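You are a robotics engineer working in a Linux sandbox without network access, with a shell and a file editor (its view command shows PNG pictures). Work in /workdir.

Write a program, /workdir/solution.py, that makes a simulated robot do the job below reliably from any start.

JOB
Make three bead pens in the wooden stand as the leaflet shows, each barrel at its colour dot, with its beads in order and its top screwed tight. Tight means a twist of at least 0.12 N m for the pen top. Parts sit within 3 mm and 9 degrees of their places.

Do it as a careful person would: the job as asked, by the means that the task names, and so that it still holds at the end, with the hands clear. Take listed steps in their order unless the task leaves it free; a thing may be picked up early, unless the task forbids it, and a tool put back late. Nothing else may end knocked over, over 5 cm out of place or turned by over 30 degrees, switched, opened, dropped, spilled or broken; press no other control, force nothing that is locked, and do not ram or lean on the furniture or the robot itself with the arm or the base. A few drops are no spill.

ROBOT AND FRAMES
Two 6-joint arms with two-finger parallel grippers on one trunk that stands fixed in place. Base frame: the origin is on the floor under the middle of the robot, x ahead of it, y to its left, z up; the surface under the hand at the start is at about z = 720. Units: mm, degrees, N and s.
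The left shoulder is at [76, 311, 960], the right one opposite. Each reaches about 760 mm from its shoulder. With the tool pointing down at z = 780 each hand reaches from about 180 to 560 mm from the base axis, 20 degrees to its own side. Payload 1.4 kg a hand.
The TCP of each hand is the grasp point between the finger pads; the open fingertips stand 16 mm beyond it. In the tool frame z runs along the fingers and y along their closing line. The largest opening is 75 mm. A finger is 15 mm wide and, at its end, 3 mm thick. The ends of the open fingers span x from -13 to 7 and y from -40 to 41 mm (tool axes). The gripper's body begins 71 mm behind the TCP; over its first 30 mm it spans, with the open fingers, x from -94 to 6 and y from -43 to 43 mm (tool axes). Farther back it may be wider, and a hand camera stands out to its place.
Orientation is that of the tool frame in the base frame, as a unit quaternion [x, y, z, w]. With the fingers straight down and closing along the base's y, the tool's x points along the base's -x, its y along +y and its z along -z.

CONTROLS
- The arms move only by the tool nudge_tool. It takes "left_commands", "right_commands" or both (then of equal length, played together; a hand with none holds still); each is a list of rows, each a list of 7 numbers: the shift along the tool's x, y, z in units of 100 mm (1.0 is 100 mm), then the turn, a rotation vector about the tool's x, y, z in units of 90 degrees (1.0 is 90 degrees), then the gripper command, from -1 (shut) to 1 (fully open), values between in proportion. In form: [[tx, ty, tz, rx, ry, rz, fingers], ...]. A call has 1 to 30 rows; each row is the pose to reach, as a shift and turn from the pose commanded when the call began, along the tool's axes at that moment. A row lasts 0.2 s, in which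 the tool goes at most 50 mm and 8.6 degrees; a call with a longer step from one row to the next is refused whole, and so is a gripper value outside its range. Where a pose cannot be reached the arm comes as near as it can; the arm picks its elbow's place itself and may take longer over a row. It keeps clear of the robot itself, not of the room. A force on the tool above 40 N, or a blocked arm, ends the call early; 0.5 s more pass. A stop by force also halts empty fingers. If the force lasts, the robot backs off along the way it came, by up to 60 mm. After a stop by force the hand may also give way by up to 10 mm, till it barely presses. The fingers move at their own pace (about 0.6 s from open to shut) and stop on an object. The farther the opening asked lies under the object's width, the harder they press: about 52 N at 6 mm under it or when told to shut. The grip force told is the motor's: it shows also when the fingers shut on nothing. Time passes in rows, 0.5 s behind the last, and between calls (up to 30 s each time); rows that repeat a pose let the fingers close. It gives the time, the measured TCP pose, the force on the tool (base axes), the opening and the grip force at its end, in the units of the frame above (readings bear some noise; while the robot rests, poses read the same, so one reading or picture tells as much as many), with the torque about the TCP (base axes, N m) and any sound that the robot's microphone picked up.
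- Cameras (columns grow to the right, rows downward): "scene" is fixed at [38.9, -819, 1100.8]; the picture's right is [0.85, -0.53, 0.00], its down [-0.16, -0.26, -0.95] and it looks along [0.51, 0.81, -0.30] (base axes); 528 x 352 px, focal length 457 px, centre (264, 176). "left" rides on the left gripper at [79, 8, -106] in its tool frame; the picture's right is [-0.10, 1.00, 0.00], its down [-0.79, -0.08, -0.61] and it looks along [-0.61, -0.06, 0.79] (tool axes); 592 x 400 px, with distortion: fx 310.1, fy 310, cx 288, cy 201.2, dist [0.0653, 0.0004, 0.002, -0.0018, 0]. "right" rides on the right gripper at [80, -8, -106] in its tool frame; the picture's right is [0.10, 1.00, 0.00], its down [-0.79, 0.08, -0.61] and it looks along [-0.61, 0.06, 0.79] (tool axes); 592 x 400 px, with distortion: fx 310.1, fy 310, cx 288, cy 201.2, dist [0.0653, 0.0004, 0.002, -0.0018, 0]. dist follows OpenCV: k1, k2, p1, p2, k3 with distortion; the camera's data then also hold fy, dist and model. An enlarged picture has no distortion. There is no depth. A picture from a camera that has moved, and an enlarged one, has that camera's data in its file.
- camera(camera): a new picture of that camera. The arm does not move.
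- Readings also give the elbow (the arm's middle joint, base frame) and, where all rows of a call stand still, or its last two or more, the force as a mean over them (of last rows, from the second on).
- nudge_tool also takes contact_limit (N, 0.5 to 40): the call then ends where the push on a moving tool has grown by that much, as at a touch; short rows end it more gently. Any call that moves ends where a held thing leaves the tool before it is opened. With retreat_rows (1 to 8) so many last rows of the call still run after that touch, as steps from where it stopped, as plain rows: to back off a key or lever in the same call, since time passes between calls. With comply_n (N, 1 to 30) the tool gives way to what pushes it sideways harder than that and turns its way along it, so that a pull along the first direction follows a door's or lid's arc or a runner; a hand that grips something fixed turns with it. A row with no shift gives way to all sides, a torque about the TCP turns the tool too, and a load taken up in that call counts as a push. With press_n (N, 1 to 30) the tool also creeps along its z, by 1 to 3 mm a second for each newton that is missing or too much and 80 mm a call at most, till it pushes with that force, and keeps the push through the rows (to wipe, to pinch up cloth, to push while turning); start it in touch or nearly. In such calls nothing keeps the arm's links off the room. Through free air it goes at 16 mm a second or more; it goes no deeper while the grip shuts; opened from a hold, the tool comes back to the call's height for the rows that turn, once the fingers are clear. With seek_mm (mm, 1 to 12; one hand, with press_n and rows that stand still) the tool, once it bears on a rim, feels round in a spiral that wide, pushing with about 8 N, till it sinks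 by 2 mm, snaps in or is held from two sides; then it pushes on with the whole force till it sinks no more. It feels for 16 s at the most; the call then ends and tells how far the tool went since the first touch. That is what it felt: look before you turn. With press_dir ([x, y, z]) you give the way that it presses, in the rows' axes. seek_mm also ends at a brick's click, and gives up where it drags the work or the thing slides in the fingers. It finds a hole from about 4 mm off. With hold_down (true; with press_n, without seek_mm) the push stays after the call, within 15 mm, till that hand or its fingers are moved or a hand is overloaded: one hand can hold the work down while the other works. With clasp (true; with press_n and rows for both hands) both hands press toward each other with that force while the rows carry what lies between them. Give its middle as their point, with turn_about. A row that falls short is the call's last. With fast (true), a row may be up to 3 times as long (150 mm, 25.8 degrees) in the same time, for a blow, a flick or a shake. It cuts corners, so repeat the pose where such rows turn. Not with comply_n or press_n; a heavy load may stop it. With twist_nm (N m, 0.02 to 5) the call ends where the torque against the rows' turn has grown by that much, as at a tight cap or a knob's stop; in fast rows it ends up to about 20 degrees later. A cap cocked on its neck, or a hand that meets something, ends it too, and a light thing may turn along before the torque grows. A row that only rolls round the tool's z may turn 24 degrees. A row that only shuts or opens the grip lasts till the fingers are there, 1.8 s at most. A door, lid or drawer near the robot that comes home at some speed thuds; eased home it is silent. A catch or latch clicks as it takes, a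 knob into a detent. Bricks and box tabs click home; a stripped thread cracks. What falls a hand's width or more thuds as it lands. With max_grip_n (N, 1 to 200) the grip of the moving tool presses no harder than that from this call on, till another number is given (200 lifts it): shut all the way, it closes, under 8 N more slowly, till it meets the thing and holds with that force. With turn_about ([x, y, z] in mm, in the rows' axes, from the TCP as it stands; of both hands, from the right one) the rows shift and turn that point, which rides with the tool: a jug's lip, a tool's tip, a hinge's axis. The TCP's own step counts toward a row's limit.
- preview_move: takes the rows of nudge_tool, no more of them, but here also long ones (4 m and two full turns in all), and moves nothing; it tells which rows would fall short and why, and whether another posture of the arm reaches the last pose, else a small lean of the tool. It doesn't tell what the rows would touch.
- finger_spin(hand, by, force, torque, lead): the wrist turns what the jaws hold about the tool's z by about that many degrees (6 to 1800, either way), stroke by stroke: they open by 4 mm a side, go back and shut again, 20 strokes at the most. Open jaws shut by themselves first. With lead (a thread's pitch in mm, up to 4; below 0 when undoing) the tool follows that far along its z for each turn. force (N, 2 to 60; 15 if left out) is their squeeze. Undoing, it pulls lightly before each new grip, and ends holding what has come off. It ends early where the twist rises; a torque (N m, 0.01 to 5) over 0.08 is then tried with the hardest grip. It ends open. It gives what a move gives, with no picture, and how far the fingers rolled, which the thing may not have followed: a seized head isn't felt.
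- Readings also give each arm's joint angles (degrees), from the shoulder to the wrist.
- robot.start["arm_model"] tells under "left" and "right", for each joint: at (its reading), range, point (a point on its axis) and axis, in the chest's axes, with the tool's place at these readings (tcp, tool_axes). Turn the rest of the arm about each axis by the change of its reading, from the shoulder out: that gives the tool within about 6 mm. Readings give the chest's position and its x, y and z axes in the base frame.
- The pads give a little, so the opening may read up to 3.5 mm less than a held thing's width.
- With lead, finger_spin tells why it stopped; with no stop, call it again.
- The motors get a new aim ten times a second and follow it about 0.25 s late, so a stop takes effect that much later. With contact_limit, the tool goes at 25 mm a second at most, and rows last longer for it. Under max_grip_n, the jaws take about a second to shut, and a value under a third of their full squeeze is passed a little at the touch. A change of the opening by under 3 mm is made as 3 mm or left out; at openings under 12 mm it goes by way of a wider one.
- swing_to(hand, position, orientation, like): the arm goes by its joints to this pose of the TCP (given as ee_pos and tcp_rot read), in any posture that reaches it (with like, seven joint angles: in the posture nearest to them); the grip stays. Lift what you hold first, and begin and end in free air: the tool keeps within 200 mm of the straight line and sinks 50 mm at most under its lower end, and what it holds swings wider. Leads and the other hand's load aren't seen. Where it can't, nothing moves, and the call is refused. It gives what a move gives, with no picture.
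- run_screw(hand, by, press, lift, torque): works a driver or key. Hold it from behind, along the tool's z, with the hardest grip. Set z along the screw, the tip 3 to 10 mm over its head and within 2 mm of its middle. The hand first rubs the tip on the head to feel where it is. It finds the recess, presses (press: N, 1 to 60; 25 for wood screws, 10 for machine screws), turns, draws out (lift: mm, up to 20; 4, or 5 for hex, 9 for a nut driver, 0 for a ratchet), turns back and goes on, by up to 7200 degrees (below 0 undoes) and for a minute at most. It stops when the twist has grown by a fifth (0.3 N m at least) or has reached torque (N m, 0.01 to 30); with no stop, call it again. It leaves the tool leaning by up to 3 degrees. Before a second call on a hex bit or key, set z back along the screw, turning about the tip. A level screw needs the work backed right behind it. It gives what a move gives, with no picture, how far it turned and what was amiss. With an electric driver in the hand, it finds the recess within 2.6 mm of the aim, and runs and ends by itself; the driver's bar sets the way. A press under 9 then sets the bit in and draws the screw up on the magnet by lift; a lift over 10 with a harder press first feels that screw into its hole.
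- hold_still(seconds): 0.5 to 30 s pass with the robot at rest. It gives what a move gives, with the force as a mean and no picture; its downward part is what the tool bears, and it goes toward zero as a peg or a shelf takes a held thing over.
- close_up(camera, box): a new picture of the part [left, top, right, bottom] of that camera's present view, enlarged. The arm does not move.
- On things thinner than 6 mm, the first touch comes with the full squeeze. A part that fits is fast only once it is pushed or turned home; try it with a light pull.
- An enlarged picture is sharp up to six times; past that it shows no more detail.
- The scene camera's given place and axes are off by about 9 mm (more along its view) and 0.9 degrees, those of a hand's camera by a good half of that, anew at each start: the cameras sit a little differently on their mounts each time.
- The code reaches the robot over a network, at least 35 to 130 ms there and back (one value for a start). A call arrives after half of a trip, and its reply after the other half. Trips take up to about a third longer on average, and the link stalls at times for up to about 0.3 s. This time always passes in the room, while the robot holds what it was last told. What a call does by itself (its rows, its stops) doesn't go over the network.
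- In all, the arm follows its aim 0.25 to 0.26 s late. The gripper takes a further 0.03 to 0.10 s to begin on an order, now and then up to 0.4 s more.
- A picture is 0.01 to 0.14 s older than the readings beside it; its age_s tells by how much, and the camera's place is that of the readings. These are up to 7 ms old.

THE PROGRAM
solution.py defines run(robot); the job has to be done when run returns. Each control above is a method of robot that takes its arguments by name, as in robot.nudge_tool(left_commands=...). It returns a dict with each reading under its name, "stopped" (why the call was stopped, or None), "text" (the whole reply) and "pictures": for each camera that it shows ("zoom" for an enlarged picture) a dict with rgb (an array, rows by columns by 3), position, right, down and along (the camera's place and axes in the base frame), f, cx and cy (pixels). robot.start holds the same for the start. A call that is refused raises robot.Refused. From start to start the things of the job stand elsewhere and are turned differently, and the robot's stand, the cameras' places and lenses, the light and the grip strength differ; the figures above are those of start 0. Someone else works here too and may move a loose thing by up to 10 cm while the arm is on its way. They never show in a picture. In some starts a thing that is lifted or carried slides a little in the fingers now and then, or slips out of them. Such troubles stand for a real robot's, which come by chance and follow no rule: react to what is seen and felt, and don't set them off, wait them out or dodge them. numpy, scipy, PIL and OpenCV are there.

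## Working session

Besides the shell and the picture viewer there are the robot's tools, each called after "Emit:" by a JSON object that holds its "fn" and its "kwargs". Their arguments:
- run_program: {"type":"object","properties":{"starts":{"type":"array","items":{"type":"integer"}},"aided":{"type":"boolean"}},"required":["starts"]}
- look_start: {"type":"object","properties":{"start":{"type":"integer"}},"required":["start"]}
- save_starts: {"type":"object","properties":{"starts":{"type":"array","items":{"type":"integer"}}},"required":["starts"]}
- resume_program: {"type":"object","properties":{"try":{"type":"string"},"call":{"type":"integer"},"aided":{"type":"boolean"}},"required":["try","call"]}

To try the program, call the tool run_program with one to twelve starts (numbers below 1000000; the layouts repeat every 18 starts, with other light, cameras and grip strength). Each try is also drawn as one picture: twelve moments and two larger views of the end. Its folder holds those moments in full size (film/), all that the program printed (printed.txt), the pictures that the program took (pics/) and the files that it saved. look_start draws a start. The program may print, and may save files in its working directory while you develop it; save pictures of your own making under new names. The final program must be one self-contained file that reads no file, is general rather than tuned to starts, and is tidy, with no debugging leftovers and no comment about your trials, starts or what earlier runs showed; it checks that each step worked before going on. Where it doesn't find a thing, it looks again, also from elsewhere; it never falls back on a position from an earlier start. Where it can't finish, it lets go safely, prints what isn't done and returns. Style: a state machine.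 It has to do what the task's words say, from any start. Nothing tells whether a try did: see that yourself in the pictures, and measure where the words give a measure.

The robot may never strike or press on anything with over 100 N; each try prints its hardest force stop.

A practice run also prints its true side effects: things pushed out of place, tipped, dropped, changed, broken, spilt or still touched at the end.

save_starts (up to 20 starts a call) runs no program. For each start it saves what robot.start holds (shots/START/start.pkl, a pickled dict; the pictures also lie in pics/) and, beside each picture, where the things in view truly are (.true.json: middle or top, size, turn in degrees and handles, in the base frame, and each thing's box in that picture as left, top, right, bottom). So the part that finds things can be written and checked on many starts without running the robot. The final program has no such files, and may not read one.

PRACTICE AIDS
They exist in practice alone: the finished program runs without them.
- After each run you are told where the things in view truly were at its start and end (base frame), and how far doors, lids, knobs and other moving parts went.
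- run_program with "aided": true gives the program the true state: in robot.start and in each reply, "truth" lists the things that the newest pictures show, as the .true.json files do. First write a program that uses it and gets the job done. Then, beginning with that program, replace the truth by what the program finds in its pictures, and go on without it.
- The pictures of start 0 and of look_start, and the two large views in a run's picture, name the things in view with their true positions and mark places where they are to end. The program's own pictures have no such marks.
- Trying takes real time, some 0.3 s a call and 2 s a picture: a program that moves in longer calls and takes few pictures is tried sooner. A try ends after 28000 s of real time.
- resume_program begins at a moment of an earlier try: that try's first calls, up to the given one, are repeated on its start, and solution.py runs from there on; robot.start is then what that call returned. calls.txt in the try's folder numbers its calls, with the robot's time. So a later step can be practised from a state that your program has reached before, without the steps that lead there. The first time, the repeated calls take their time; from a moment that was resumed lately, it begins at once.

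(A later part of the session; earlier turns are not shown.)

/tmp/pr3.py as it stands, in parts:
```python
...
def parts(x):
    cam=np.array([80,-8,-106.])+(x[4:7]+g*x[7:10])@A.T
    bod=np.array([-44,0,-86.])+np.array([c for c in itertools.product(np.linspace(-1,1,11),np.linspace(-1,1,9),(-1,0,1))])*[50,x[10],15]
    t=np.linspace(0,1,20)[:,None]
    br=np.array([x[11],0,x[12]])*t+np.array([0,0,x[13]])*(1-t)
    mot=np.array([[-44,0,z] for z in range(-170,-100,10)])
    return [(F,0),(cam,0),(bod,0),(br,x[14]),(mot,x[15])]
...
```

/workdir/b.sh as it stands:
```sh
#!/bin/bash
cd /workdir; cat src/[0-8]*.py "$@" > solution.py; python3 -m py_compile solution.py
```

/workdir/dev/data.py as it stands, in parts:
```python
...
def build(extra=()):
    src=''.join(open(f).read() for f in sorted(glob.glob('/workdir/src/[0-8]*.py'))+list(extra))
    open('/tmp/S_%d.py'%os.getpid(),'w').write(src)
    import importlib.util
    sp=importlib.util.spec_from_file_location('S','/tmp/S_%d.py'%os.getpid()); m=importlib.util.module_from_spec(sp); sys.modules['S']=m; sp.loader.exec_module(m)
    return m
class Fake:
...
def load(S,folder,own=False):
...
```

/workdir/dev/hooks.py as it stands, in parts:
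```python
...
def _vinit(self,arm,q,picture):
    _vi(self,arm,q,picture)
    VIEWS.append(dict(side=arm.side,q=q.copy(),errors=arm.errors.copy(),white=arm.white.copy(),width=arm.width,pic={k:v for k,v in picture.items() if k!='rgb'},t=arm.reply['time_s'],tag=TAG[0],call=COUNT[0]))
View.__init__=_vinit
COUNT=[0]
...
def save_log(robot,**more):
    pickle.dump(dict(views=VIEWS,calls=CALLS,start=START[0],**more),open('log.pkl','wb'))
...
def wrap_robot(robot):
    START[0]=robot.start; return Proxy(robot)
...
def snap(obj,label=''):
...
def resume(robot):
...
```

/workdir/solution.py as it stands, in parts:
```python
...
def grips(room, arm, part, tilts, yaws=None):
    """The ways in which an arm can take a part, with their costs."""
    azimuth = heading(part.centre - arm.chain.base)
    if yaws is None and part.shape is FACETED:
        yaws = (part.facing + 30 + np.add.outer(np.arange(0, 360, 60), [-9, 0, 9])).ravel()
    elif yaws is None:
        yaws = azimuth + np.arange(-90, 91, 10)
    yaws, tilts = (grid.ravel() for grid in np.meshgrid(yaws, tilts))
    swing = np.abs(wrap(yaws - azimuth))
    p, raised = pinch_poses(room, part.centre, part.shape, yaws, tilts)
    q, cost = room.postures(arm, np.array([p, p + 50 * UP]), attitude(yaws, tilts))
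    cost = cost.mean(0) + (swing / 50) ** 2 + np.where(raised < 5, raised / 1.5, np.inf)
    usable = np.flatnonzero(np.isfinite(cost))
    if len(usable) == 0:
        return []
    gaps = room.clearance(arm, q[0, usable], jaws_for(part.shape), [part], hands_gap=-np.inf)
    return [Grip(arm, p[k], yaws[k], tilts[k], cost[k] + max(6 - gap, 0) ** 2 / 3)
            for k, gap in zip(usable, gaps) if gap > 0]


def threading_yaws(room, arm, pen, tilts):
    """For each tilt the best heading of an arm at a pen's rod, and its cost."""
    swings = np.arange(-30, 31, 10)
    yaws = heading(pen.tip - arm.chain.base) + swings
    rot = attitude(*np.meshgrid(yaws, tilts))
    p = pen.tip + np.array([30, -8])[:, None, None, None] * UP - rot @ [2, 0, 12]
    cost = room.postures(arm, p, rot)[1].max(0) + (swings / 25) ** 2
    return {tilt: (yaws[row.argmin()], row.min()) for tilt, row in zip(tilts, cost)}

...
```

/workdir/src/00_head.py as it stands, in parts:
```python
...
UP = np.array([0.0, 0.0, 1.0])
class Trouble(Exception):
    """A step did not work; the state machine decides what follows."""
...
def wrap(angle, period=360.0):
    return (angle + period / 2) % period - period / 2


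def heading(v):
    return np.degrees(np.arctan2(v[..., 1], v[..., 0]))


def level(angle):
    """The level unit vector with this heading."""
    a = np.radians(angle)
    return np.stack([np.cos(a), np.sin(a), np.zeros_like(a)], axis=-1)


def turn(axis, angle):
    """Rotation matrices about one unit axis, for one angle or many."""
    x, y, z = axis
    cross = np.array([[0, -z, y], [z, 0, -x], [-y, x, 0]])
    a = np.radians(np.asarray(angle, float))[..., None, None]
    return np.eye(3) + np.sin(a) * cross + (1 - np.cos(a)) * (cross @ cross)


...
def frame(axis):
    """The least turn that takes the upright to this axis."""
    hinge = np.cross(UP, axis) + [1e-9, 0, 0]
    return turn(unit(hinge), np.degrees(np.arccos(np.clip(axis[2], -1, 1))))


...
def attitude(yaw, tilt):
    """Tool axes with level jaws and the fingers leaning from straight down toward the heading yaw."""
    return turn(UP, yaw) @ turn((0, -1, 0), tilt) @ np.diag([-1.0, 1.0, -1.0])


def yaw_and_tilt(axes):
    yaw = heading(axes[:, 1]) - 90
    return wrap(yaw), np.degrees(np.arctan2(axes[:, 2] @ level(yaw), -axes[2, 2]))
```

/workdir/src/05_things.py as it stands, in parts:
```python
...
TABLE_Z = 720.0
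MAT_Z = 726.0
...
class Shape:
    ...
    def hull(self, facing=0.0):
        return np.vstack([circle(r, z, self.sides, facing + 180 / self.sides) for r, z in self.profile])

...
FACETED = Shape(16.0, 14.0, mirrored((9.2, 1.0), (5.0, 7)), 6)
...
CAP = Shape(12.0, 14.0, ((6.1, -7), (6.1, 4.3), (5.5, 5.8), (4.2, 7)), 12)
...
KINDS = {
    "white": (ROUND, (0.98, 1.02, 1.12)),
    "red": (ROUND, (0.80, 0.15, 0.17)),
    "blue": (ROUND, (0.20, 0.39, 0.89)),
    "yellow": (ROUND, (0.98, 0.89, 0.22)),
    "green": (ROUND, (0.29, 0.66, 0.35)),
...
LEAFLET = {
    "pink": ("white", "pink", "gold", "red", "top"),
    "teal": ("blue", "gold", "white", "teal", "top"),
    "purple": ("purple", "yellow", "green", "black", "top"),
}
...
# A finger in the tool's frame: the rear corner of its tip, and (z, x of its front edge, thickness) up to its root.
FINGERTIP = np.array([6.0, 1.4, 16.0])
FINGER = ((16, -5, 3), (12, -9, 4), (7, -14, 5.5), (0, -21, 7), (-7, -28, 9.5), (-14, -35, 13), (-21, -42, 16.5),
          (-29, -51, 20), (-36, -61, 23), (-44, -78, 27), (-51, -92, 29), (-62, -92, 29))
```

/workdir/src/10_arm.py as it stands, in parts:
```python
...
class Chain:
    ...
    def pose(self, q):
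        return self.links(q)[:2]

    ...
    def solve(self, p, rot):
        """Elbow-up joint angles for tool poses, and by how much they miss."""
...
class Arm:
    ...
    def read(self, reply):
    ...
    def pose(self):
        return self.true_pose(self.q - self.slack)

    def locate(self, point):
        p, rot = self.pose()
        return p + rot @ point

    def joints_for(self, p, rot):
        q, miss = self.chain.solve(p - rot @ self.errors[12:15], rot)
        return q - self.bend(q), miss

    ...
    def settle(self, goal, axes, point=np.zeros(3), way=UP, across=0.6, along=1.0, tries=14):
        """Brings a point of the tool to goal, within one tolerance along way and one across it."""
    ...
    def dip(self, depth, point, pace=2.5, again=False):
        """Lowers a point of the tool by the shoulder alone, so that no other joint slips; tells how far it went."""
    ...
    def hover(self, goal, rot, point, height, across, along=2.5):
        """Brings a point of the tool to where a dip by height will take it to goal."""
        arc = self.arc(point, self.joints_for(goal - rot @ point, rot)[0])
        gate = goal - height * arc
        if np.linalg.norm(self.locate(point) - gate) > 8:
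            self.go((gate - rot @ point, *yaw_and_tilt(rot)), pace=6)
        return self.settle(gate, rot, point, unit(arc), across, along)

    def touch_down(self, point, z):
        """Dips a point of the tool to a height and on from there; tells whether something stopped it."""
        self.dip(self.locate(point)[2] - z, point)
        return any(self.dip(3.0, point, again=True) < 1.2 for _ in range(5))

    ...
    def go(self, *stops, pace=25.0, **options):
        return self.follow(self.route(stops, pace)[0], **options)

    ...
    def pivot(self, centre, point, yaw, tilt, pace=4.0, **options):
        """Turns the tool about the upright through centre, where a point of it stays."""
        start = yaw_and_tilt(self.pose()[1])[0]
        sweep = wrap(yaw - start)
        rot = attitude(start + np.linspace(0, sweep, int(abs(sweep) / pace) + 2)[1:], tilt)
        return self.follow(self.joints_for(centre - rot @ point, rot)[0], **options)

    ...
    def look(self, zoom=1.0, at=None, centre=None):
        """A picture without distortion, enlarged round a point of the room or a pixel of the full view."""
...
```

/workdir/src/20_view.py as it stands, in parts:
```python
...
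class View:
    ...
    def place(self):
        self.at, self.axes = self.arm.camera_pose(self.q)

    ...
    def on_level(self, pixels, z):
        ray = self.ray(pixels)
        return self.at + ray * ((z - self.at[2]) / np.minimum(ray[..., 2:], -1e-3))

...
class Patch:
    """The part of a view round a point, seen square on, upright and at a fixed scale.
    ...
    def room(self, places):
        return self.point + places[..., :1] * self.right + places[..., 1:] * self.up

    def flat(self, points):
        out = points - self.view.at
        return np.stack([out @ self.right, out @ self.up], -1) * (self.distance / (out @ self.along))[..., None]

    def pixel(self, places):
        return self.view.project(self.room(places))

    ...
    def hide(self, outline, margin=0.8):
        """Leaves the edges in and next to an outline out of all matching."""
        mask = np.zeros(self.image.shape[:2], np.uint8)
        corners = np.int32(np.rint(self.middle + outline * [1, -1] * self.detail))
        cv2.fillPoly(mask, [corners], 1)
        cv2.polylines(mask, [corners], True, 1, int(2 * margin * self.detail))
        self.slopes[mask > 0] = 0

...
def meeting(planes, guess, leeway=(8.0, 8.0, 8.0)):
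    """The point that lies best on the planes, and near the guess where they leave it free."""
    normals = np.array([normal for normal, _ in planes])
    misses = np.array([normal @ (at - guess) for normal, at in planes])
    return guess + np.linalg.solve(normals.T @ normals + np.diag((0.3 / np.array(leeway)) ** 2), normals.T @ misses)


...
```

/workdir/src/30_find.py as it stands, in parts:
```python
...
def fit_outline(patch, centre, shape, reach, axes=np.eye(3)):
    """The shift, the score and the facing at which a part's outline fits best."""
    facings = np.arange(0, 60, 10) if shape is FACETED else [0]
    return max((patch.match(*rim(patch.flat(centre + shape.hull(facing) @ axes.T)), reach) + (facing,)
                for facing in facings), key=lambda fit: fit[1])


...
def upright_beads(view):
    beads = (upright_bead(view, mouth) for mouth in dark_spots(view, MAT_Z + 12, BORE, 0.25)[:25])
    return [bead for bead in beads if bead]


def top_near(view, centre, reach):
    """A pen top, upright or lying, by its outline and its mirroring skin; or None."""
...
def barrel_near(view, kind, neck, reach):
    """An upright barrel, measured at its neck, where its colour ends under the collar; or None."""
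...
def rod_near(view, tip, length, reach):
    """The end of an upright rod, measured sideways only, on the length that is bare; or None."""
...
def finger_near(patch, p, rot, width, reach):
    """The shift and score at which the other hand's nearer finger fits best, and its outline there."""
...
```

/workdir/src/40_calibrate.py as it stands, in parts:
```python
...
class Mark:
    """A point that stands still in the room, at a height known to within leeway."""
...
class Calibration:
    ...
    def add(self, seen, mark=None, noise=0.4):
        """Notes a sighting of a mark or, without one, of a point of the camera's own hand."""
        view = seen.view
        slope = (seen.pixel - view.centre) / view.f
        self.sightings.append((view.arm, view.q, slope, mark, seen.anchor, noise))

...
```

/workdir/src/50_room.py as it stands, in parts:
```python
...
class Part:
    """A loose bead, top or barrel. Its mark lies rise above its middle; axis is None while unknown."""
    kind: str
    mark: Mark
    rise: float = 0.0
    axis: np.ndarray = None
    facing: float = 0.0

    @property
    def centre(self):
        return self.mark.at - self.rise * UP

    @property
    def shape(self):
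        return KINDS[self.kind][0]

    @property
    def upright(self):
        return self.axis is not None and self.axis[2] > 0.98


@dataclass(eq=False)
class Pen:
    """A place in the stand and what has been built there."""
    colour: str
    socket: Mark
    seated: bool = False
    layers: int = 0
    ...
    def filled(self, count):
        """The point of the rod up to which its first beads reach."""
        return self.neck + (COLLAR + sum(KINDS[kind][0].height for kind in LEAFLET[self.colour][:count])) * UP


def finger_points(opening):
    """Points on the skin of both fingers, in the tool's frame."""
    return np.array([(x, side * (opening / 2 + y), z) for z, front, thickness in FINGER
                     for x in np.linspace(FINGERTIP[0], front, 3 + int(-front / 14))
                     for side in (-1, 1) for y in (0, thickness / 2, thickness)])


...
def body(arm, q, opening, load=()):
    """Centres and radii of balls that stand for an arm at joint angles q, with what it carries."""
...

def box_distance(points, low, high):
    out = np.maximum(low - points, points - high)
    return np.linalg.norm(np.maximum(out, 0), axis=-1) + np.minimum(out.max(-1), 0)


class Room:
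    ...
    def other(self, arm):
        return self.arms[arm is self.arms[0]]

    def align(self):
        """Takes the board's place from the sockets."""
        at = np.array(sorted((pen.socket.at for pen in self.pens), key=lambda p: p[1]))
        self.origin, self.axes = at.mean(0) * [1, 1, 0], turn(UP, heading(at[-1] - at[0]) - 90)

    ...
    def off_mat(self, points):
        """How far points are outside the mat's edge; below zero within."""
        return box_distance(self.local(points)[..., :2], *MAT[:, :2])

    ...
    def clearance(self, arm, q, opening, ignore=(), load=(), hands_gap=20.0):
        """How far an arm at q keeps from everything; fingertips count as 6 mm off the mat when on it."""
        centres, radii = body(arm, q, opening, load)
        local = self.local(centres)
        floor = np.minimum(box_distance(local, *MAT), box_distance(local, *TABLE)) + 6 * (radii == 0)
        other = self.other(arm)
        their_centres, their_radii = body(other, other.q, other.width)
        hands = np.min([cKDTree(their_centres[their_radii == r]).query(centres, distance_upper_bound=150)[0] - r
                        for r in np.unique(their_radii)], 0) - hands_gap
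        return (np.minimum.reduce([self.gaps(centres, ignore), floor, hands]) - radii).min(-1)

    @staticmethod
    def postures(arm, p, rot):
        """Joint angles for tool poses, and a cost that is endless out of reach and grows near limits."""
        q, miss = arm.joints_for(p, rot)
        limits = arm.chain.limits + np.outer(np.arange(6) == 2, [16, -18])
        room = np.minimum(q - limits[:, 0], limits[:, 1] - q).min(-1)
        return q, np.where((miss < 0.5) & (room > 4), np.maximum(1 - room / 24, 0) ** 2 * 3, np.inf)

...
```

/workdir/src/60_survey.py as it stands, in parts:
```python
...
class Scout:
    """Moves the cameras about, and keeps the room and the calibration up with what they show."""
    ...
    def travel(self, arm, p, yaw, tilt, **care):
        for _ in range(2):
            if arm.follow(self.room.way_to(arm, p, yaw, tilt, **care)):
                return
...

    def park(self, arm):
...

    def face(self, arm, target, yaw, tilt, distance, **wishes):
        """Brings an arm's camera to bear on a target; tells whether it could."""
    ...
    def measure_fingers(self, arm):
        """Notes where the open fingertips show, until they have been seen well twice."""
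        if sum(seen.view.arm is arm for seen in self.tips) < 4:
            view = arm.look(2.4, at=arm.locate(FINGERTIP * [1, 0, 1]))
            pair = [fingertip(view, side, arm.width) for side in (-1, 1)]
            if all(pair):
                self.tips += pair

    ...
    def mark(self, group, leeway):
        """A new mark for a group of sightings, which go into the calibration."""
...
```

View /tmp/m.png

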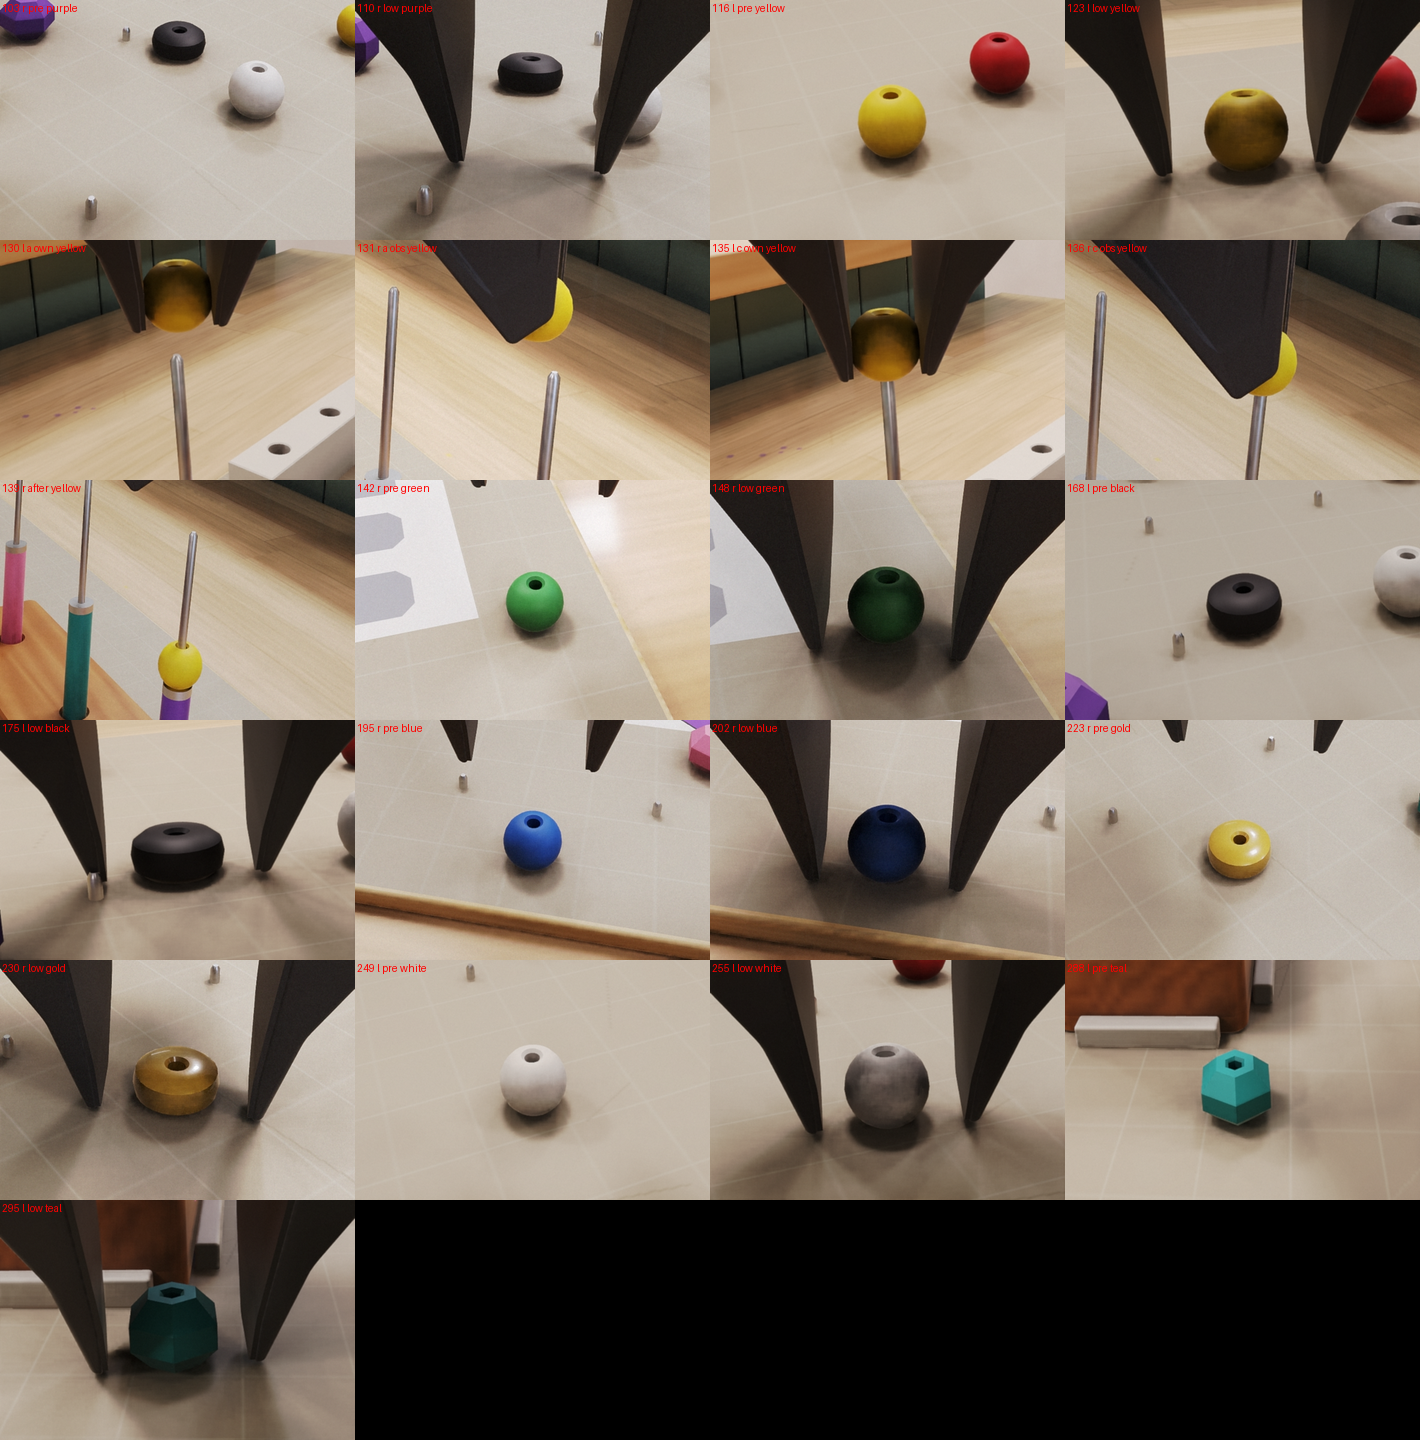

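```bash
cd /workdir; cat > src/55_grips.py <<'E'

# ---------------------------------------------------------------- choosing how to hold things

@dataclass
class Grip:
    """A way to take a part: the tool's pose on it, and the tilt at which it is let go."""
    arm: Arm
    p: np.ndarray
    yaw: float
    tilt: float
    cost: float
    last_tilt: float = 0.0

    @property
    def rot(self):
        return attitude(self.yaw, self.tilt)


def jaws_for(shape):
    return shape.width + 10


def pinch_points(rise, tilts):
    """For each tilt the point between the pads, rise above their lowest corner, that is safest to aim at."""
    sin, cos = np.sin(np.radians(tilts)), np.cos(np.radians(tilts))
    inset = np.minimum(1.5 + (rise - 1.5 * (sin + cos)) / (2 * np.maximum(sin, 0.01)), 7.0)
    depth = (rise - (inset - TIP_WIDTH * (sin < 0)) * sin) / cos
    return HEEL - np.stack([inset, 0 * inset, depth], -1)


def pinch_poses(room, part, yaws, tilts):
    """Where the TCP goes to pinch a part low down, and how deep in the pads the part then sits."""
    rot, points = attitude(yaws, tilts), pinch_points(part.rest, tilts)
    p = part.centre - (rot @ points[..., None])[..., 0]
    tips = p[:, None] + finger_points(jaws_for(part.shape))[:58] @ rot.swapaxes(-1, -2)
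    raised = np.maximum((np.where(room.off_mat(tips) < 2, MAT_Z, TABLE_Z) - tips[..., 2]).max(1), 0)
    return p + raised[:, None] * UP, (HEEL - points)[:, 2] - raised + 4 * (part.shape is CAP and part.upright)


def grips(room, arm, part, tilts, yaws=None):
    """The ways in which an arm can take a part, with their costs."""
    azimuth = heading(part.centre - arm.chain.base)
    if yaws is None and part.shape is FACETED:
        yaws = (part.facing + 30 + np.add.outer(np.arange(0, 360, 60), [-7, 0, 7])).ravel()
    elif yaws is None:
        yaws = azimuth + np.arange(-110, 111, 10)
    yaws, tilts = (grid.ravel() for grid in np.meshgrid(yaws, tilts))
    p, depth = pinch_poses(room, part, yaws, tilts)
    q, cost = room.postures(arm, np.array([p, p + 45 * UP]), attitude(yaws, tilts))
    cost = cost.mean(0) + (wrap(yaws - azimuth) / 50) ** 2 + np.where(depth > 1, np.maximum(3.2 - depth, 0) * 4, np.inf)
    usable = np.flatnonzero(np.isfinite(cost))
    if len(usable) == 0:
        return []
    gaps = room.clearance(arm, q[:, usable], jaws_for(part.shape), [part], hands_gap=-np.inf).min(0)
    return [Grip(arm, p[k], yaws[k], tilts[k], cost[k] + max(6 - gap, 0) ** 2 / 3, tilts[k])
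            for k, gap in zip(usable, gaps) if gap > 0]


def threading_yaws(room, arm, pen, tilts):
    """For each tilt the best heading of an arm at a pen's rod, and its cost."""
    swings = np.arange(-40, 41, 10)
    yaws = heading(pen.tip - arm.chain.base) + swings
    rot = attitude(*np.meshgrid(yaws, tilts))
    p = pen.tip + np.array([35, -8])[:, None, None, None] * UP - rot @ [2, 0, 12]
    cost = room.postures(arm, p, rot)[1].max(0) + ((swings + 10 * arm.sign) / 25) ** 2
    return {tilt: (yaws[row.argmin()], row.min()) for tilt, row in zip(tilts, cost)}


def best_grip(room, part, pen):
    """The best way to take an upright part and bring it to a pen with the same hand, or None."""
    tilts, found = np.arange(0, 46, 5), []
    for arm in room.arms:
        at_rod = threading_yaws(room, arm, pen, tilts)
        for grip in grips(room, arm, part, tilts):
            grip.cost += at_rod[grip.tilt][1] + ((grip.tilt - 20) / 20) ** 2
            found.append(grip)
    return min((grip for grip in found if np.isfinite(grip.cost)), key=lambda grip: grip.cost, default=None)


@dataclass
class Stance:
    """How one hand holds a barrel still while the other turns the top from one heading to another."""
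    holder: Arm
    yaw: float
    turner: Arm
    tilt: float
    first: float
    last: float


def stances(room, pen):
    """The ways to screw a pen's top, the best first."""
    found = []
    for holder in room.arms:
        turner = room.other(holder)
        yaws = -holder.sign * np.arange(-30, 91, 10.0)
        rot = attitude(yaws, HOLD_TILT)
        q, cost = room.postures(holder, pen.waist - rot @ HOLD_POINT, rot)
        gaps = room.clearance(holder, q, 24, [pen], hands_gap=-np.inf)
        cost = cost + np.where(gaps > 3, np.maximum(8 - gaps, 0), np.inf)
        sweep, tilts = np.arange(-130, 131, 10.0), np.arange(-10, 41, 5.0)
        rot = attitude(*np.meshgrid(sweep, tilts))
        turning, strain = room.postures(turner, pen.tip + 3 * UP - rot @ TURN_POINT, rot)
        strain[room.clearance(turner, turning, 22, [pen], hands_gap=-np.inf) < 6] = np.inf
        usable = np.isfinite(strain)
        for k in np.flatnonzero(np.isfinite(cost)):
            gaps = np.full(strain.shape, -np.inf)
            gaps[usable] = apart(body(holder, q[k], 10), body(turner, turning[usable], 20)).min(-1)
            for count in range(4, 10):
                windows = np.lib.stride_tricks.sliding_window_view(np.minimum(gaps, 16) - strain, count, 1)
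                merit = windows.min(-1) + 0.8 * count - cost[k] - np.abs(tilts)[:, None] / 15
                row, column = np.unravel_index(merit.argmax(), merit.shape)
                found.append((merit[row, column], Stance(holder, yaws[k], turner, tilts[row],
                                                         sweep[column + count - 1], sweep[column])))
    return [stance for merit, stance in sorted(found, key=lambda pair: -pair[0]) if merit > -5]
E
python3 - <<'E'
p='/workdir/src/05_things.py'; s=open(p).read()
s=s.replace('''FINGERTIP = np.array([6.0, 1.4, 16.0])
''','''FINGERTIP = np.array([6.0, 1.4, 16.0])
HEEL = FINGERTIP * [1, 0, 1]
TIP_WIDTH = 11.0
''')
s+='''
# Where between the pads a barrel is held still, at which tilt and height, and where a top is turned.
HOLD_POINT = np.array([1.0, 0.0, 12.0])
HOLD_TILT = 71.0
HOLD_Z = 786.0
TURN_POINT = np.array([0.0, 0.0, 11.0])
'''
open(p,'w').write(s)
p='/workdir/src/50_room.py'; s=open(p).read()
s=s.replace('''        return self.axis is not None and self.axis[2] > 0.98
''','''        return self.axis is not None and self.axis[2] > 0.98

    @property
    def rest(self):
        """How far its middle is above what it lies on."""
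        if self.axis is None:
            return self.shape.height / 2
        return -(self.shape.hull(self.facing) @ frame(self.axis).T)[:, 2].min()
''')
s=s.replace('''    @property
    def beads(self):''','''    @property
    def waist(self):
        return self.socket.at * [1, 1, 0] + HOLD_Z * UP

    @property
    def beads(self):''')
s=s.replace('''def box_distance(''','''def apart(still, moving):
    """The gap between each ball of the moving body and the still one."""
    (their_centres, their_radii), (centres, radii) = still, moving
    return np.min([cKDTree(their_centres[their_radii == r]).query(centres, distance_upper_bound=150)[0] - r
                   for r in np.unique(their_radii)], 0) - radii


def box_distance(''')
s=s.replace('''        their_centres, their_radii = body(other, other.q, other.width)
        hands = np.min([cKDTree(their_centres[their_radii == r]).query(centres, distance_upper_bound=150)[0] - r
                        for r in np.unique(their_radii)], 0) - hands_gap
        return (np.minimum.reduce([self.gaps(centres, ignore), floor, hands]) - radii).min(-1)
''','''        gaps = np.minimum(self.gaps(centres, ignore), floor) - radii
        if np.isfinite(hands_gap):
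            gaps = np.minimum(gaps, apart(body(other, other.q, other.width), (centres, radii)) - hands_gap)
        return gaps.min(-1)
''')
open(p,'w').write(s)
p='/workdir/src/60_survey.py'; s=open(p).read()
s=s.replace("arm.locate(FINGERTIP * [1, 0, 1])","arm.locate(HEEL)")
open(p,'w').write(s)
E
cat > /tmp/t.py <<'E'
import sys,time; sys.path.insert(0,'/workdir/dev')
from data import *
S=build(); from S import *
np.set_printoptions(precision=1,suppress=True,linewidth=160)
L=pickle.load(open('/workdir/runs/019_start11/log.pkl','rb'))
s=Scout(Fake(L['start'])); room=s.room
for x,y in ((365,-50),(365,100),(415,0),(465,50),(515,-100),(515,0),(565,50)):
    room.pens=[Pen(c,Mark(np.array([x,y+70*(1-k),765.]),1),True,5) for k,c in enumerate(LEAFLET)]; room.align()
    for pen in room.pens:
        t=time.time(); st=stances(room,pen)
        if not st: print(x,y,pen.colour,'NONE'); continue
        a=st[0]; rot=attitude(a.yaw,HOLD_TILT); q=a.holder.joints_for(pen.waist-rot@HOLD_POINT,rot)[0]
        rot=attitude(np.arange(a.last,a.first+1,10),a.tilt); tq=a.turner.joints_for(pen.tip+3*UP-rot@TURN_POINT,rot)[0]
        print(x,y,pen.colour,a.holder.side,a.yaw,'tilt',a.tilt,a.first,a.last,'clr %.1f'%room.clearance(a.holder,q,24,[pen],hands_gap=-np.inf),apart(body(a.holder,q,10),body(a.turner,tq,20)).min(-1),'%.0fs'%(time.time()-t))
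E
python3 /tmp/t.py
```

```text
365 -50 pink right 0.0 tilt 0.0 20.0 -20.0 clr 8.3 [16.7 19.1 21.4 19.1 16.7] 3s
365 -50 teal left -20.0 tilt -5.0 10.0 -50.0 clr 8.3 [15.7 17.6 19.5 21.7 19.5 17.7 15.6] 2s
365 -50 purple left -30.0 tilt -5.0 0.0 -60.0 clr 8.3 [15.7 17.6 19.5 21.7 19.5 17.7 15.6] 2s
365 100 pink right 30.0 tilt -5.0 60.0 0.0 clr 8.3 [15.6 17.7 19.5 21.7 19.5 17.6 15.7] 2s
365 100 teal right 30.0 tilt -5.0 60.0 0.0 clr 8.3 [15.6 17.7 19.5 21.7 19.5 17.6 15.7] 2s
365 100 purple right 10.0 tilt -5.0 40.0 -20.0 clr 8.3 [15.6 17.7 19.5 21.7 19.4 17.6 15.7] 3s
415 0 pink right 30.0 tilt 0.0 50.0 10.0 clr 8.3 [16.7 19.1 21.4 19.1 16.7] 2s
415 0 teal left -10.0 tilt 5.0 30.0 -50.0 clr 8.3 [12.  12.4 14.6 18.  21.1 18.  14.6 12.4 12. ] 2s
415 0 purple left -30.0 tilt 0.0 -10.0 -50.0 clr 8.3 [16.7 19.1 21.4 19.1 16.7] 2s
465 50 pink right 30.0 tilt 0.0 50.0 10.0 clr 8.3 [16.7 19.1 21.4 19.1 16.7] 2s
465 50 teal right 30.0 tilt 5.0 70.0 -10.0 clr 8.3 [12.  12.4 14.6 18.  21.1 18.  14.6 12.4 12. ] 2s
465 50 purple right 90.0 tilt 40.0 -70.0 -110.0 clr 8.3 [16.4 18.2 20.2 18.2 16.4] 2s
515 -100 pink left -90.0 tilt 40.0 100.0 70.0 clr 8.3 [16.4 18.2 20.2 18.2] 2s
515 -100 teal left 20.0 tilt 10.0 60.0 -20.0 clr 8.3 [ 9.9 10.9 12.6 15.8 17.8 15.8 12.6 10.9  9.9] 2s
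515 -100 purple left -0.0 tilt 5.0 40.0 -40.0 clr 8.3 [12.  12.4 14.6 18.  21.1 18.  14.6 12.4 12. ] 1s
515 0 pink left -90.0 tilt 40.0 90.0 60.0 clr 8.3 [14.2 16.4 18.2 20.2] 1s
515 0 teal left -30.0 tilt 40.0 100.0 70.0 clr 8.3 [ 8.9 10.8 11.2 10.8] 1s
515 0 purple right 90.0 tilt 40.0 -60.0 -90.0 clr 8.3 [20.2 18.2 16.4 14.2] 1s
565 50 pink right 30.0 tilt 25.0 -50.0 -80.0 clr 8.3 [8.8 9.4 7.2 7.8] 1s
565 50 teal right 30.0 tilt 35.0 0.0 -80.0 clr 8.3 [ 9.7 10.3  5.8  3.6  5.9  2.4  3.5  2.4  3.4] 1s
565 50 purple right 90.0 tilt 40.0 -20.0 -70.0 clr 8.3 [16.4 14.2 11.9 10.8 11.2 10.8] 1s
```

```bash
cd /workdir; cat > src/70_work.py <<'E'

# ---------------------------------------------------------------- the steps of the work

@dataclass
class Held:
    """A part in a hand, with its middle (a barrel: its neck) and its axis in the tool's frame."""
    arm: Arm
    part: Part
    centre: np.ndarray
    axis: np.ndarray
    width: float

    @property
    def lost(self):
        return self.arm.width < self.width - 4


class Worker(Scout):
    """Takes parts and builds the pens."""

    def __init__(self, robot):
        super().__init__(robot)
        self.held = None

    # ---- taking a bead or a top

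    def reach_for(self, part, grip):
        """Opens the hand over a part and looks at it from there."""
        grip.arm.opening = jaws_for(part.shape)
        self.travel(grip.arm, grip.p + 45 * UP, grip.yaw, grip.tilt)
        return grip.arm.look(3.5, at=part.centre)

    def straddle(self, part, grip):
        """Sets the open fingers down on both sides of a part; gives its middle in the tool's frame."""
        arm, floor = grip.arm, part.centre[2] - part.rest
        goal = pinch_poses(self.room, part, np.array([grip.yaw]), np.array([grip.tilt]))[0][0]
        wanted = grip.rot.T @ (part.centre - goal)
        corner = HEEL - [TIP_WIDTH * (grip.tilt < 0), 0, 0]
        arm.go((goal + 20 * UP, grip.yaw, grip.tilt), pace=12)
        for _ in range(3):
            arm.hover(goal + grip.rot @ corner, grip.rot, corner, 6, 1.2)
            landing = (goal + grip.rot @ corner)[2]
            arm.touch_down(corner, landing)
            centre = part.centre + np.clip(arm.locate(corner)[2] - landing, -6, 3) * UP
            view = arm.look(4, at=centre)
            patch = Patch(view, centre, detail=6.0)
            shift, score, _ = fit_outline(patch, centre, part.shape, 5, frame(part.axis))
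            dbg('low', part.kind, score, shift, centre[2] - part.centre[2])
            if score < 0.35:
                break
            p, rot = arm.pose()
            point = rot.T @ (view.on_level(patch.pixel(shift), centre[2]) - p)
            miss = rot @ (point - wanted) * [1, 1, 0]
            dbg('  miss', turn(UP, -grip.yaw) @ miss)
            if abs(miss @ level(grip.yaw)) < 1.8 and np.linalg.norm(miss) < 3.5:
                return point * [1, 0, 1]
            goal = (p + miss) * [1, 1, 0] + goal * UP
            arm.dip(-7, corner)
        arm.shift(45 * UP)
        raise Trouble("the %s part did not come between the fingers" % part.kind)

    def take(self, part, grip):
        arm = grip.arm
        centre = self.straddle(part, grip)
        arm.grip(0, max_grip_n=22)
        held = Held(arm, part, centre, arm.pose()[1].T @ part.axis, arm.width)
        dbg('grip', arm.width, arm.squeeze)
        if abs(arm.width - part.shape.width + 1) > 3.5:
            self.let_go(arm, part.shape)
            raise Trouble("the fingers did not close on the %s part" % part.kind)
        self.held = held
        self.room.parts.remove(part)
        arm.shift(10 * UP, pace=4)
        arm.shift(35 * UP)
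        self.check_hold()

    def check_hold(self):
        if self.held.lost:
            raise Trouble("the %s part slipped out" % self.held.part.kind)

    def let_go(self, arm, shape):
        arm.grip(jaws_for(shape))
        arm.shift(12 * UP, pace=5)
        arm.shift(35 * UP)

    # ---- threading

    def watch(self, arm, target, yaw, pen):
        """Brings the other hand's camera to look across an arm's heading at a point of a pen."""
        other = self.room.other(arm)
        if not self.face(other, target, yaw + 105 * arm.sign, 48, 250, ignore=[pen], sway=(36, 18, 70)):
            raise Trouble("no place to watch the %s pen from" % pen.colour)

    def axis_of(self, pen, view, guess, covered):
        """The upright plane in which a view shows a pen's rod, of which so much is covered from the tip down."""
        bare = pen.tip[2] - pen.filled(pen.layers)[2]
        if bare - covered > 13:
            seen = rod_near(view, guess - covered * UP, min(bare - covered - 5, 30), 8)
            return seen and view.planes(seen.pixel)[0]
        shape = KINDS[pen.beads[-1]][0]
        centre = guess - (bare + shape.height / 2) * UP
        patch = Patch(view, centre, (22, 22), 5.0)
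        shift, score, _ = fit_outline(patch, centre, shape, 8)
        dbg('  bead below', score, shift)
        return view.planes(patch.pixel(shift))[0] if score > 0.35 else None

    def measure(self, pen, tip, covered=0.0):
        """Finds the held part in its hand, and the rod's tip as that hand's readings would have it."""
        held, arm = self.held, self.held.arm
        p, rot = arm.pose()
        centre, axes = p + rot @ held.centre, frame(rot @ held.axis)
        own, side = arm.look(3.5, at=tip), self.room.other(arm).look(5, at=tip + 3 * UP)
        patch = Patch(own, centre, detail=6.0)
        shift, score, _ = fit_outline(patch, centre, held.part.shape, 5, axes)
        planes = own.planes(patch.pixel(shift)) if score > 0.35 else []
        centre = meeting(planes + [(rot[:, 1], centre)], centre, (1.5, 1.5, 2.5))
        patch = Patch(side, centre, (30, 30), 6.0)
        offset, sure, outline = finger_near(patch, p, rot, arm.width, 9)
        if sure < 0.3:
            raise Trouble("the fingers are not to be seen at the %s pen" % pen.colour)
        offset = patch.room(offset) - centre
        patch.hide(outline)
        shift, share, _ = fit_outline(patch, centre + offset, held.part.shape, 3, axes)
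        arc = [(normal, at - offset) for normal, at in side.planes(patch.pixel(patch.flat(centre + offset) + shift))]
        both = meeting(planes + arc, centre)
        agree = max(abs(normal @ (both - at)) for normal, at in planes + arc)
        if share > 0.2 and agree < 0.6 and held.part.shape is not CAP:
            centre = both
        old = held.centre
        held.centre = rot.T @ (centre - p)
        ahead, across = self.axis_of(pen, own, tip, covered), self.axis_of(pen, side, tip + offset, covered)
        if not (ahead and across):
            raise Trouble("the rod of the %s pen is not to be seen" % pen.colour)
        found = meeting([ahead, (across[0], across[1] - offset)], tip)
        dbg('  measure own %.2f finger %.2f' % (score, sure), offset, 'arc %.2f' % share, shift, 'agree %.2f' % agree, 'hold', held.centre - old, 'tip', found - pen.tip, 'rel', centre - found)
        return found

    def thread(self, pen):
        """Puts the held bead or top on a pen's rod."""
        held, arm, shape = self.held, self.held.arm, self.held.part.shape
        half, depth = shape.height / 2, 5.0 if shape is CAP else 8.0
        tilt = yaw_and_tilt(arm.pose()[1])[1]
        tilt += np.degrees(np.arcsin(arm.pose()[1] @ held.axis @ level(yaw_and_tilt(arm.pose()[1])[0])))
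        yaw = threading_yaws(self.room, arm, pen, [tilt])[tilt][0]
        rot, tip = attitude(yaw, tilt), pen.tip
        self.travel(arm, tip + (half + 28) * UP - rot @ held.centre, yaw, tilt, load=[np.r_[held.centre, 9]])
        self.check_hold()
        arm.go((tip + (half + 11) * UP - rot @ held.centre, yaw, tilt), pace=5)
        self.watch(arm, tip, yaw, pen)
        for search in ((0, 0), (0, 0), (1.2, 0), (-1.2, 0), (0, 1), (0, -1)):
            tip = self.measure(pen, tip)
            goal = tip + (half - 0.5) * UP + turn(UP, yaw) @ np.r_[search, 0]
            ok = arm.hover(goal, rot, held.centre, 4.5, 0.5, 1.5)
            self.check_hold()
            arm.dip(arm.locate(held.centre)[2] - tip[2] - half + depth + 2, held.centre, pace=2)
            sunk = tip[2] + half - arm.locate(held.centre)[2]
            if sunk < depth - 1:
                arm.dip(3, held.centre, again=True)
            self.check_hold()
            dbg(' over', ok, 'sunk %.1f' % sunk, arm.force)
            miss = self.measure(pen, tip, depth + 4) + half * UP - arm.locate(held.centre)
            if np.hypot(*miss[:2]) < 3 and miss[2] > depth - 2.5:
                break
            arm.dip(-miss[2] - 11, held.centre)
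        else:
            raise Trouble("the %s part does not go on the %s pen" % (held.part.kind, pen.colour))
        arm.grip(jaws_for(shape) + 2)
        self.held = None
        pen.layers += 1
        arm.shift(30 * UP - 15 * level(yaw))

    # ---- screwing

    def hold_barrel(self, pen, stance):
        """Grips a pen's barrel between the stand and its first bead."""
        arm, rot = stance.holder, attitude(stance.yaw, HOLD_TILT)
        arm.opening = 30
        back = 6 * UP - 24 * level(stance.yaw)
        self.travel(arm, pen.waist + back - rot @ HOLD_POINT, stance.yaw, HOLD_TILT)
        self.watch(arm, pen.waist + 15 * UP, stance.yaw, pen)
        own, side = arm.look(3, at=pen.neck - 10 * UP), stance.turner.look(3, at=pen.waist + back / 2 + 10 * UP)
        necks = [barrel_near(view, pen.colour, pen.neck, 8) for view in (own, side)]
        patch = Patch(side, arm.locate(HOLD_POINT), (30, 30), 5.0)
        shift, sure, _ = finger_near(patch, *arm.pose(), arm.width, 9)
        if not all(necks) or sure < 0.3:
            raise Trouble("the %s barrel is not to be seen" % pen.colour)
        offset = patch.room(shift) - patch.point
        planes = own.planes(necks[0].pixel) + [(normal, at - offset) for normal, at in side.planes(necks[1].pixel)]
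        waist = meeting(planes, pen.neck) + pen.waist - pen.neck
        arm.go((waist + 4 * UP - rot @ HOLD_POINT, stance.yaw, HOLD_TILT), pace=5)
        ok = arm.settle(waist, rot, HOLD_POINT, across=0.8, along=1.2)
        arm.grip(0, max_grip_n=200)
        dbg('holder', offset, sure, 'waist', waist - pen.waist, ok, arm.locate(HOLD_POINT) - waist, arm.width, arm.squeeze, arm.force)
        if not 6 < arm.width < 11:
            raise Trouble("the fingers did not close on the %s barrel" % pen.colour)

    def find_top(self, pen, stance):
        """Where the top is, as seen from both ends of the turning hand's stroke."""
        arm, planes = stance.turner, []
        shape = KINDS[pen.beads[-1]][0] if pen.beads else CAP
        bead = pen.filled(4) - shape.height / 2 * UP if pen.beads else pen.tip + 2 * UP
        above = pen.tip + 24 * UP
        arm.opening = 20
        self.travel(arm, above - attitude(stance.last, stance.tilt) @ TURN_POINT, stance.last, stance.tilt, hands_gap=5)
        for yaw in (stance.last, stance.first):
            arm.pivot(above, TURN_POINT, yaw, stance.tilt, pace=7)
            view = arm.look(3.5, at=bead)
            patch = Patch(view, bead, (22, 22), 5.0)
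            shift, score, _ = fit_outline(patch, bead, shape, 9)
            dbg('  top', score, shift)
            if score < 0.35:
                raise Trouble("the top of the %s pen is not to be seen" % pen.colour)
            planes += view.planes(patch.pixel(shift))
        return meeting(planes, bead, (8, 8, 1.5)) + pen.tip - bead + 3 * UP
E
cat >> dev/hooks.py <<'E'
DBG=[]
def dbg(*a):
    TAG[0]=' '.join(str(x) for x in a[:2] if isinstance(x,str))
    line='%4d '%COUNT[0]+' '.join('%.2f'%x if isinstance(x,(float,np.floating)) else str(np.round(x,1)) if isinstance(x,np.ndarray) else str(x) for x in a)
    open('dbg.txt','a').write(line+'\n')
E
sed -i "s/tag=TAG\[0\],call=COUNT\[0\]))/tag=caller(),call=COUNT[0]))/" dev/hooks.py
cat >> dev/hooks.py <<'E'
def caller():
    fr=sys._getframe(2)
    while fr.f_code.co_name in('look','<listcomp>','<genexpr>','_vinit'): fr=fr.f_back
    return fr.f_code.co_name
E
cat > dev/r1.py <<'E'
def st(arm,pen,*tag):
    v=arm.look(5,at=pen.tip-10*UP); T=CALLS[-1]['truth'] or []
    c=[t for t in T if np.linalg.norm(np.array(t['centre'])[:2]-pen.tip[:2])<15 and ('top' in t['name'] or 'barrel' in t['name'])]
    dbg('st',[(t['name'][4:],t['centre'],t['tilt'],t['yaw']) for t in c],*tag)
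def fetch(s,part,pen):
    g=best_grip(s.room,part,pen); dbg('grip',part.kind,g.arm.side,g.yaw,g.tilt,g.cost); s.park(s.room.other(g.arm))
    v=s.reach_for(part,g)
    if part.kind=='top': seen=top_near(v,part.centre,6)
    else: seen=min((b for b in upright_beads(v) if b.kind==part.kind),key=lambda b:np.linalg.norm(b.anchor-part.mark.at),default=None)
    if not seen: dbg('not seen'); return False
    s.calibration.add(seen,part.mark,0.15); s.calibration.solve(2); v.place()
    if part.shape is FACETED:
        part.facing=fit_outline(Patch(v,part.centre),part.centre,part.shape,2.0)[2]
        g=best_grip(s.room,part,pen); s.park(s.room.other(g.arm)); s.reach_for(part,g)
    s.take(part,g); s.thread(pen); return True
def run(robot):
    robot=wrap_robot(robot); s=resume(robot); s.__class__=Worker; s.held=None
    try:
        for a in s.arms: a.read(robot.start)
        pen=s.room.pens[0]
        for kind in LEAFLET['pink'][:4]:
            for part in [p for p in s.room.parts if p.kind==kind]:
                if fetch(s,part,pen): break
        part=Part('top',Mark(np.array([435,0,733.]),0.3),0.0,UP); s.room.parts.append(part)
        fetch(s,part,pen)
        for a in s.arms: s.park(a)
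        snap(s,'topped')
    finally:
        save_log(robot)
E
./b.sh dev/hooks.py dev/r1.py
```

```text
(no output)
```

Emit:
{"fn": "resume_program", "kwargs": {"try": "017_start0", "call": 99, "aided": true}}

```text
start 0: the program crashed; ended at 377 s after 153 calls; force stops 0; side effects: bp bead pink3 is still touched; picture: runs/027_start0/film.png
truly, at the start (base frame, mm): pen barrel middle [595.0, -370.0, 796.0], turned -90.0 degrees; round bead middle [465.0, 195.0, 733.0], turned -90.0 degrees; faceted bead middle [428.0, -328.0, 733.0], turned 148.0 degrees; flat bead middle [405.0, 250.0, 730.0], turned -90.0 degrees; round bead middle [540.0, 159.0, 733.0], turned -65.0 degrees; pen barrel middle [595.0, -270.0, 796.0], turned -90.0 degrees; round bead middle [375.0, -276.0, 733.0], turned -122.0 degrees; flat bead middle [427.0, 107.0, 730.0], turned 34.0 degrees; round bead middle [575.0, 245.0, 733.0], turned -3.0 degrees; faceted bead middle [488.0, 84.0, 733.0], turned -115.0 degrees; pen barrel middle [595.0, -320.0, 796.0], turned -90.0 degrees; faceted bead middle [434.0, 198.0, 733.0], turned -176.0 degrees; round bead middle [525.0, 195.0, 733.0], turned -90.0 degrees; round bead middle [442.0, -445.0, 733.0], turned -83.0 degrees; flat bead middle [473.0, 233.0, 730.0], turned 78.0 degrees; pen top middle [435.0, 0.0, 733.0], turned 177.0 degrees
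truly, at the end (base frame, mm): pen barrel middle [516.0, 21.0, 802.0], turned -73.0 degrees; round bead middle [515.0, 22.0, 823.0], turned -105.0 degrees; faceted bead middle [515.0, 22.0, 837.0], turned -165.0 degrees; flat bead middle [405.0, 251.0, 730.0], turned -90.0 degrees; round bead middle [515.0, 22.0, 876.0], turned -109.0 degrees; pen barrel middle [515.0, -50.0, 802.0], turned -43.0 degrees; round bead middle [375.0, -276.0, 733.0], turned -122.0 degrees; flat bead middle [516.0, 22.0, 848.0], turned 22.0 degrees; round bead middle [575.0, 245.0, 733.0], turned -3.0 degrees; faceted bead middle [488.0, 84.0, 733.0], turned -115.0 degrees; pen barrel middle [517.0, -121.0, 802.0], turned -67.0 degrees; faceted bead middle [434.0, 198.0, 733.0], turned -176.0 degrees; round bead middle [525.0, 195.0, 733.0], turned -90.0 degrees; round bead middle [442.0, -445.0, 733.0], turned -83.0 degrees; flat bead middle [473.0, 233.0, 730.0], turned 78.0 degrees; pen top middle [435.0, 0.0, 733.0], turned 177.0 degrees
resumed /workdir/runs/017_start0/snap_100.pkl
Traceback (most recent call last):
  File "solution.py", line 1793, in run
    if fetch(s,part,pen): break
       ~~~~~^^^^^^^^^^^^
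  File "solution.py", line 1785, in fetch
    s.take(part,g); s.thread(pen); return True
                    ~~~~~~~~^^^^^
  File "solution.py", line 1643, in thread
    miss = self.measure(pen, tip, depth + 4) + half * UP - arm.locate(held.centre)
           ~~~~~~~~~~~~^^^^^^^^^^^^^^^^^^^^^
  File "solution.py", line 1615, in measure
    raise Trouble("the rod of the %s pen is not to be seen" % pen.colour)
<run_path>.Trouble: the rod of the pink pen is not to be seen
```

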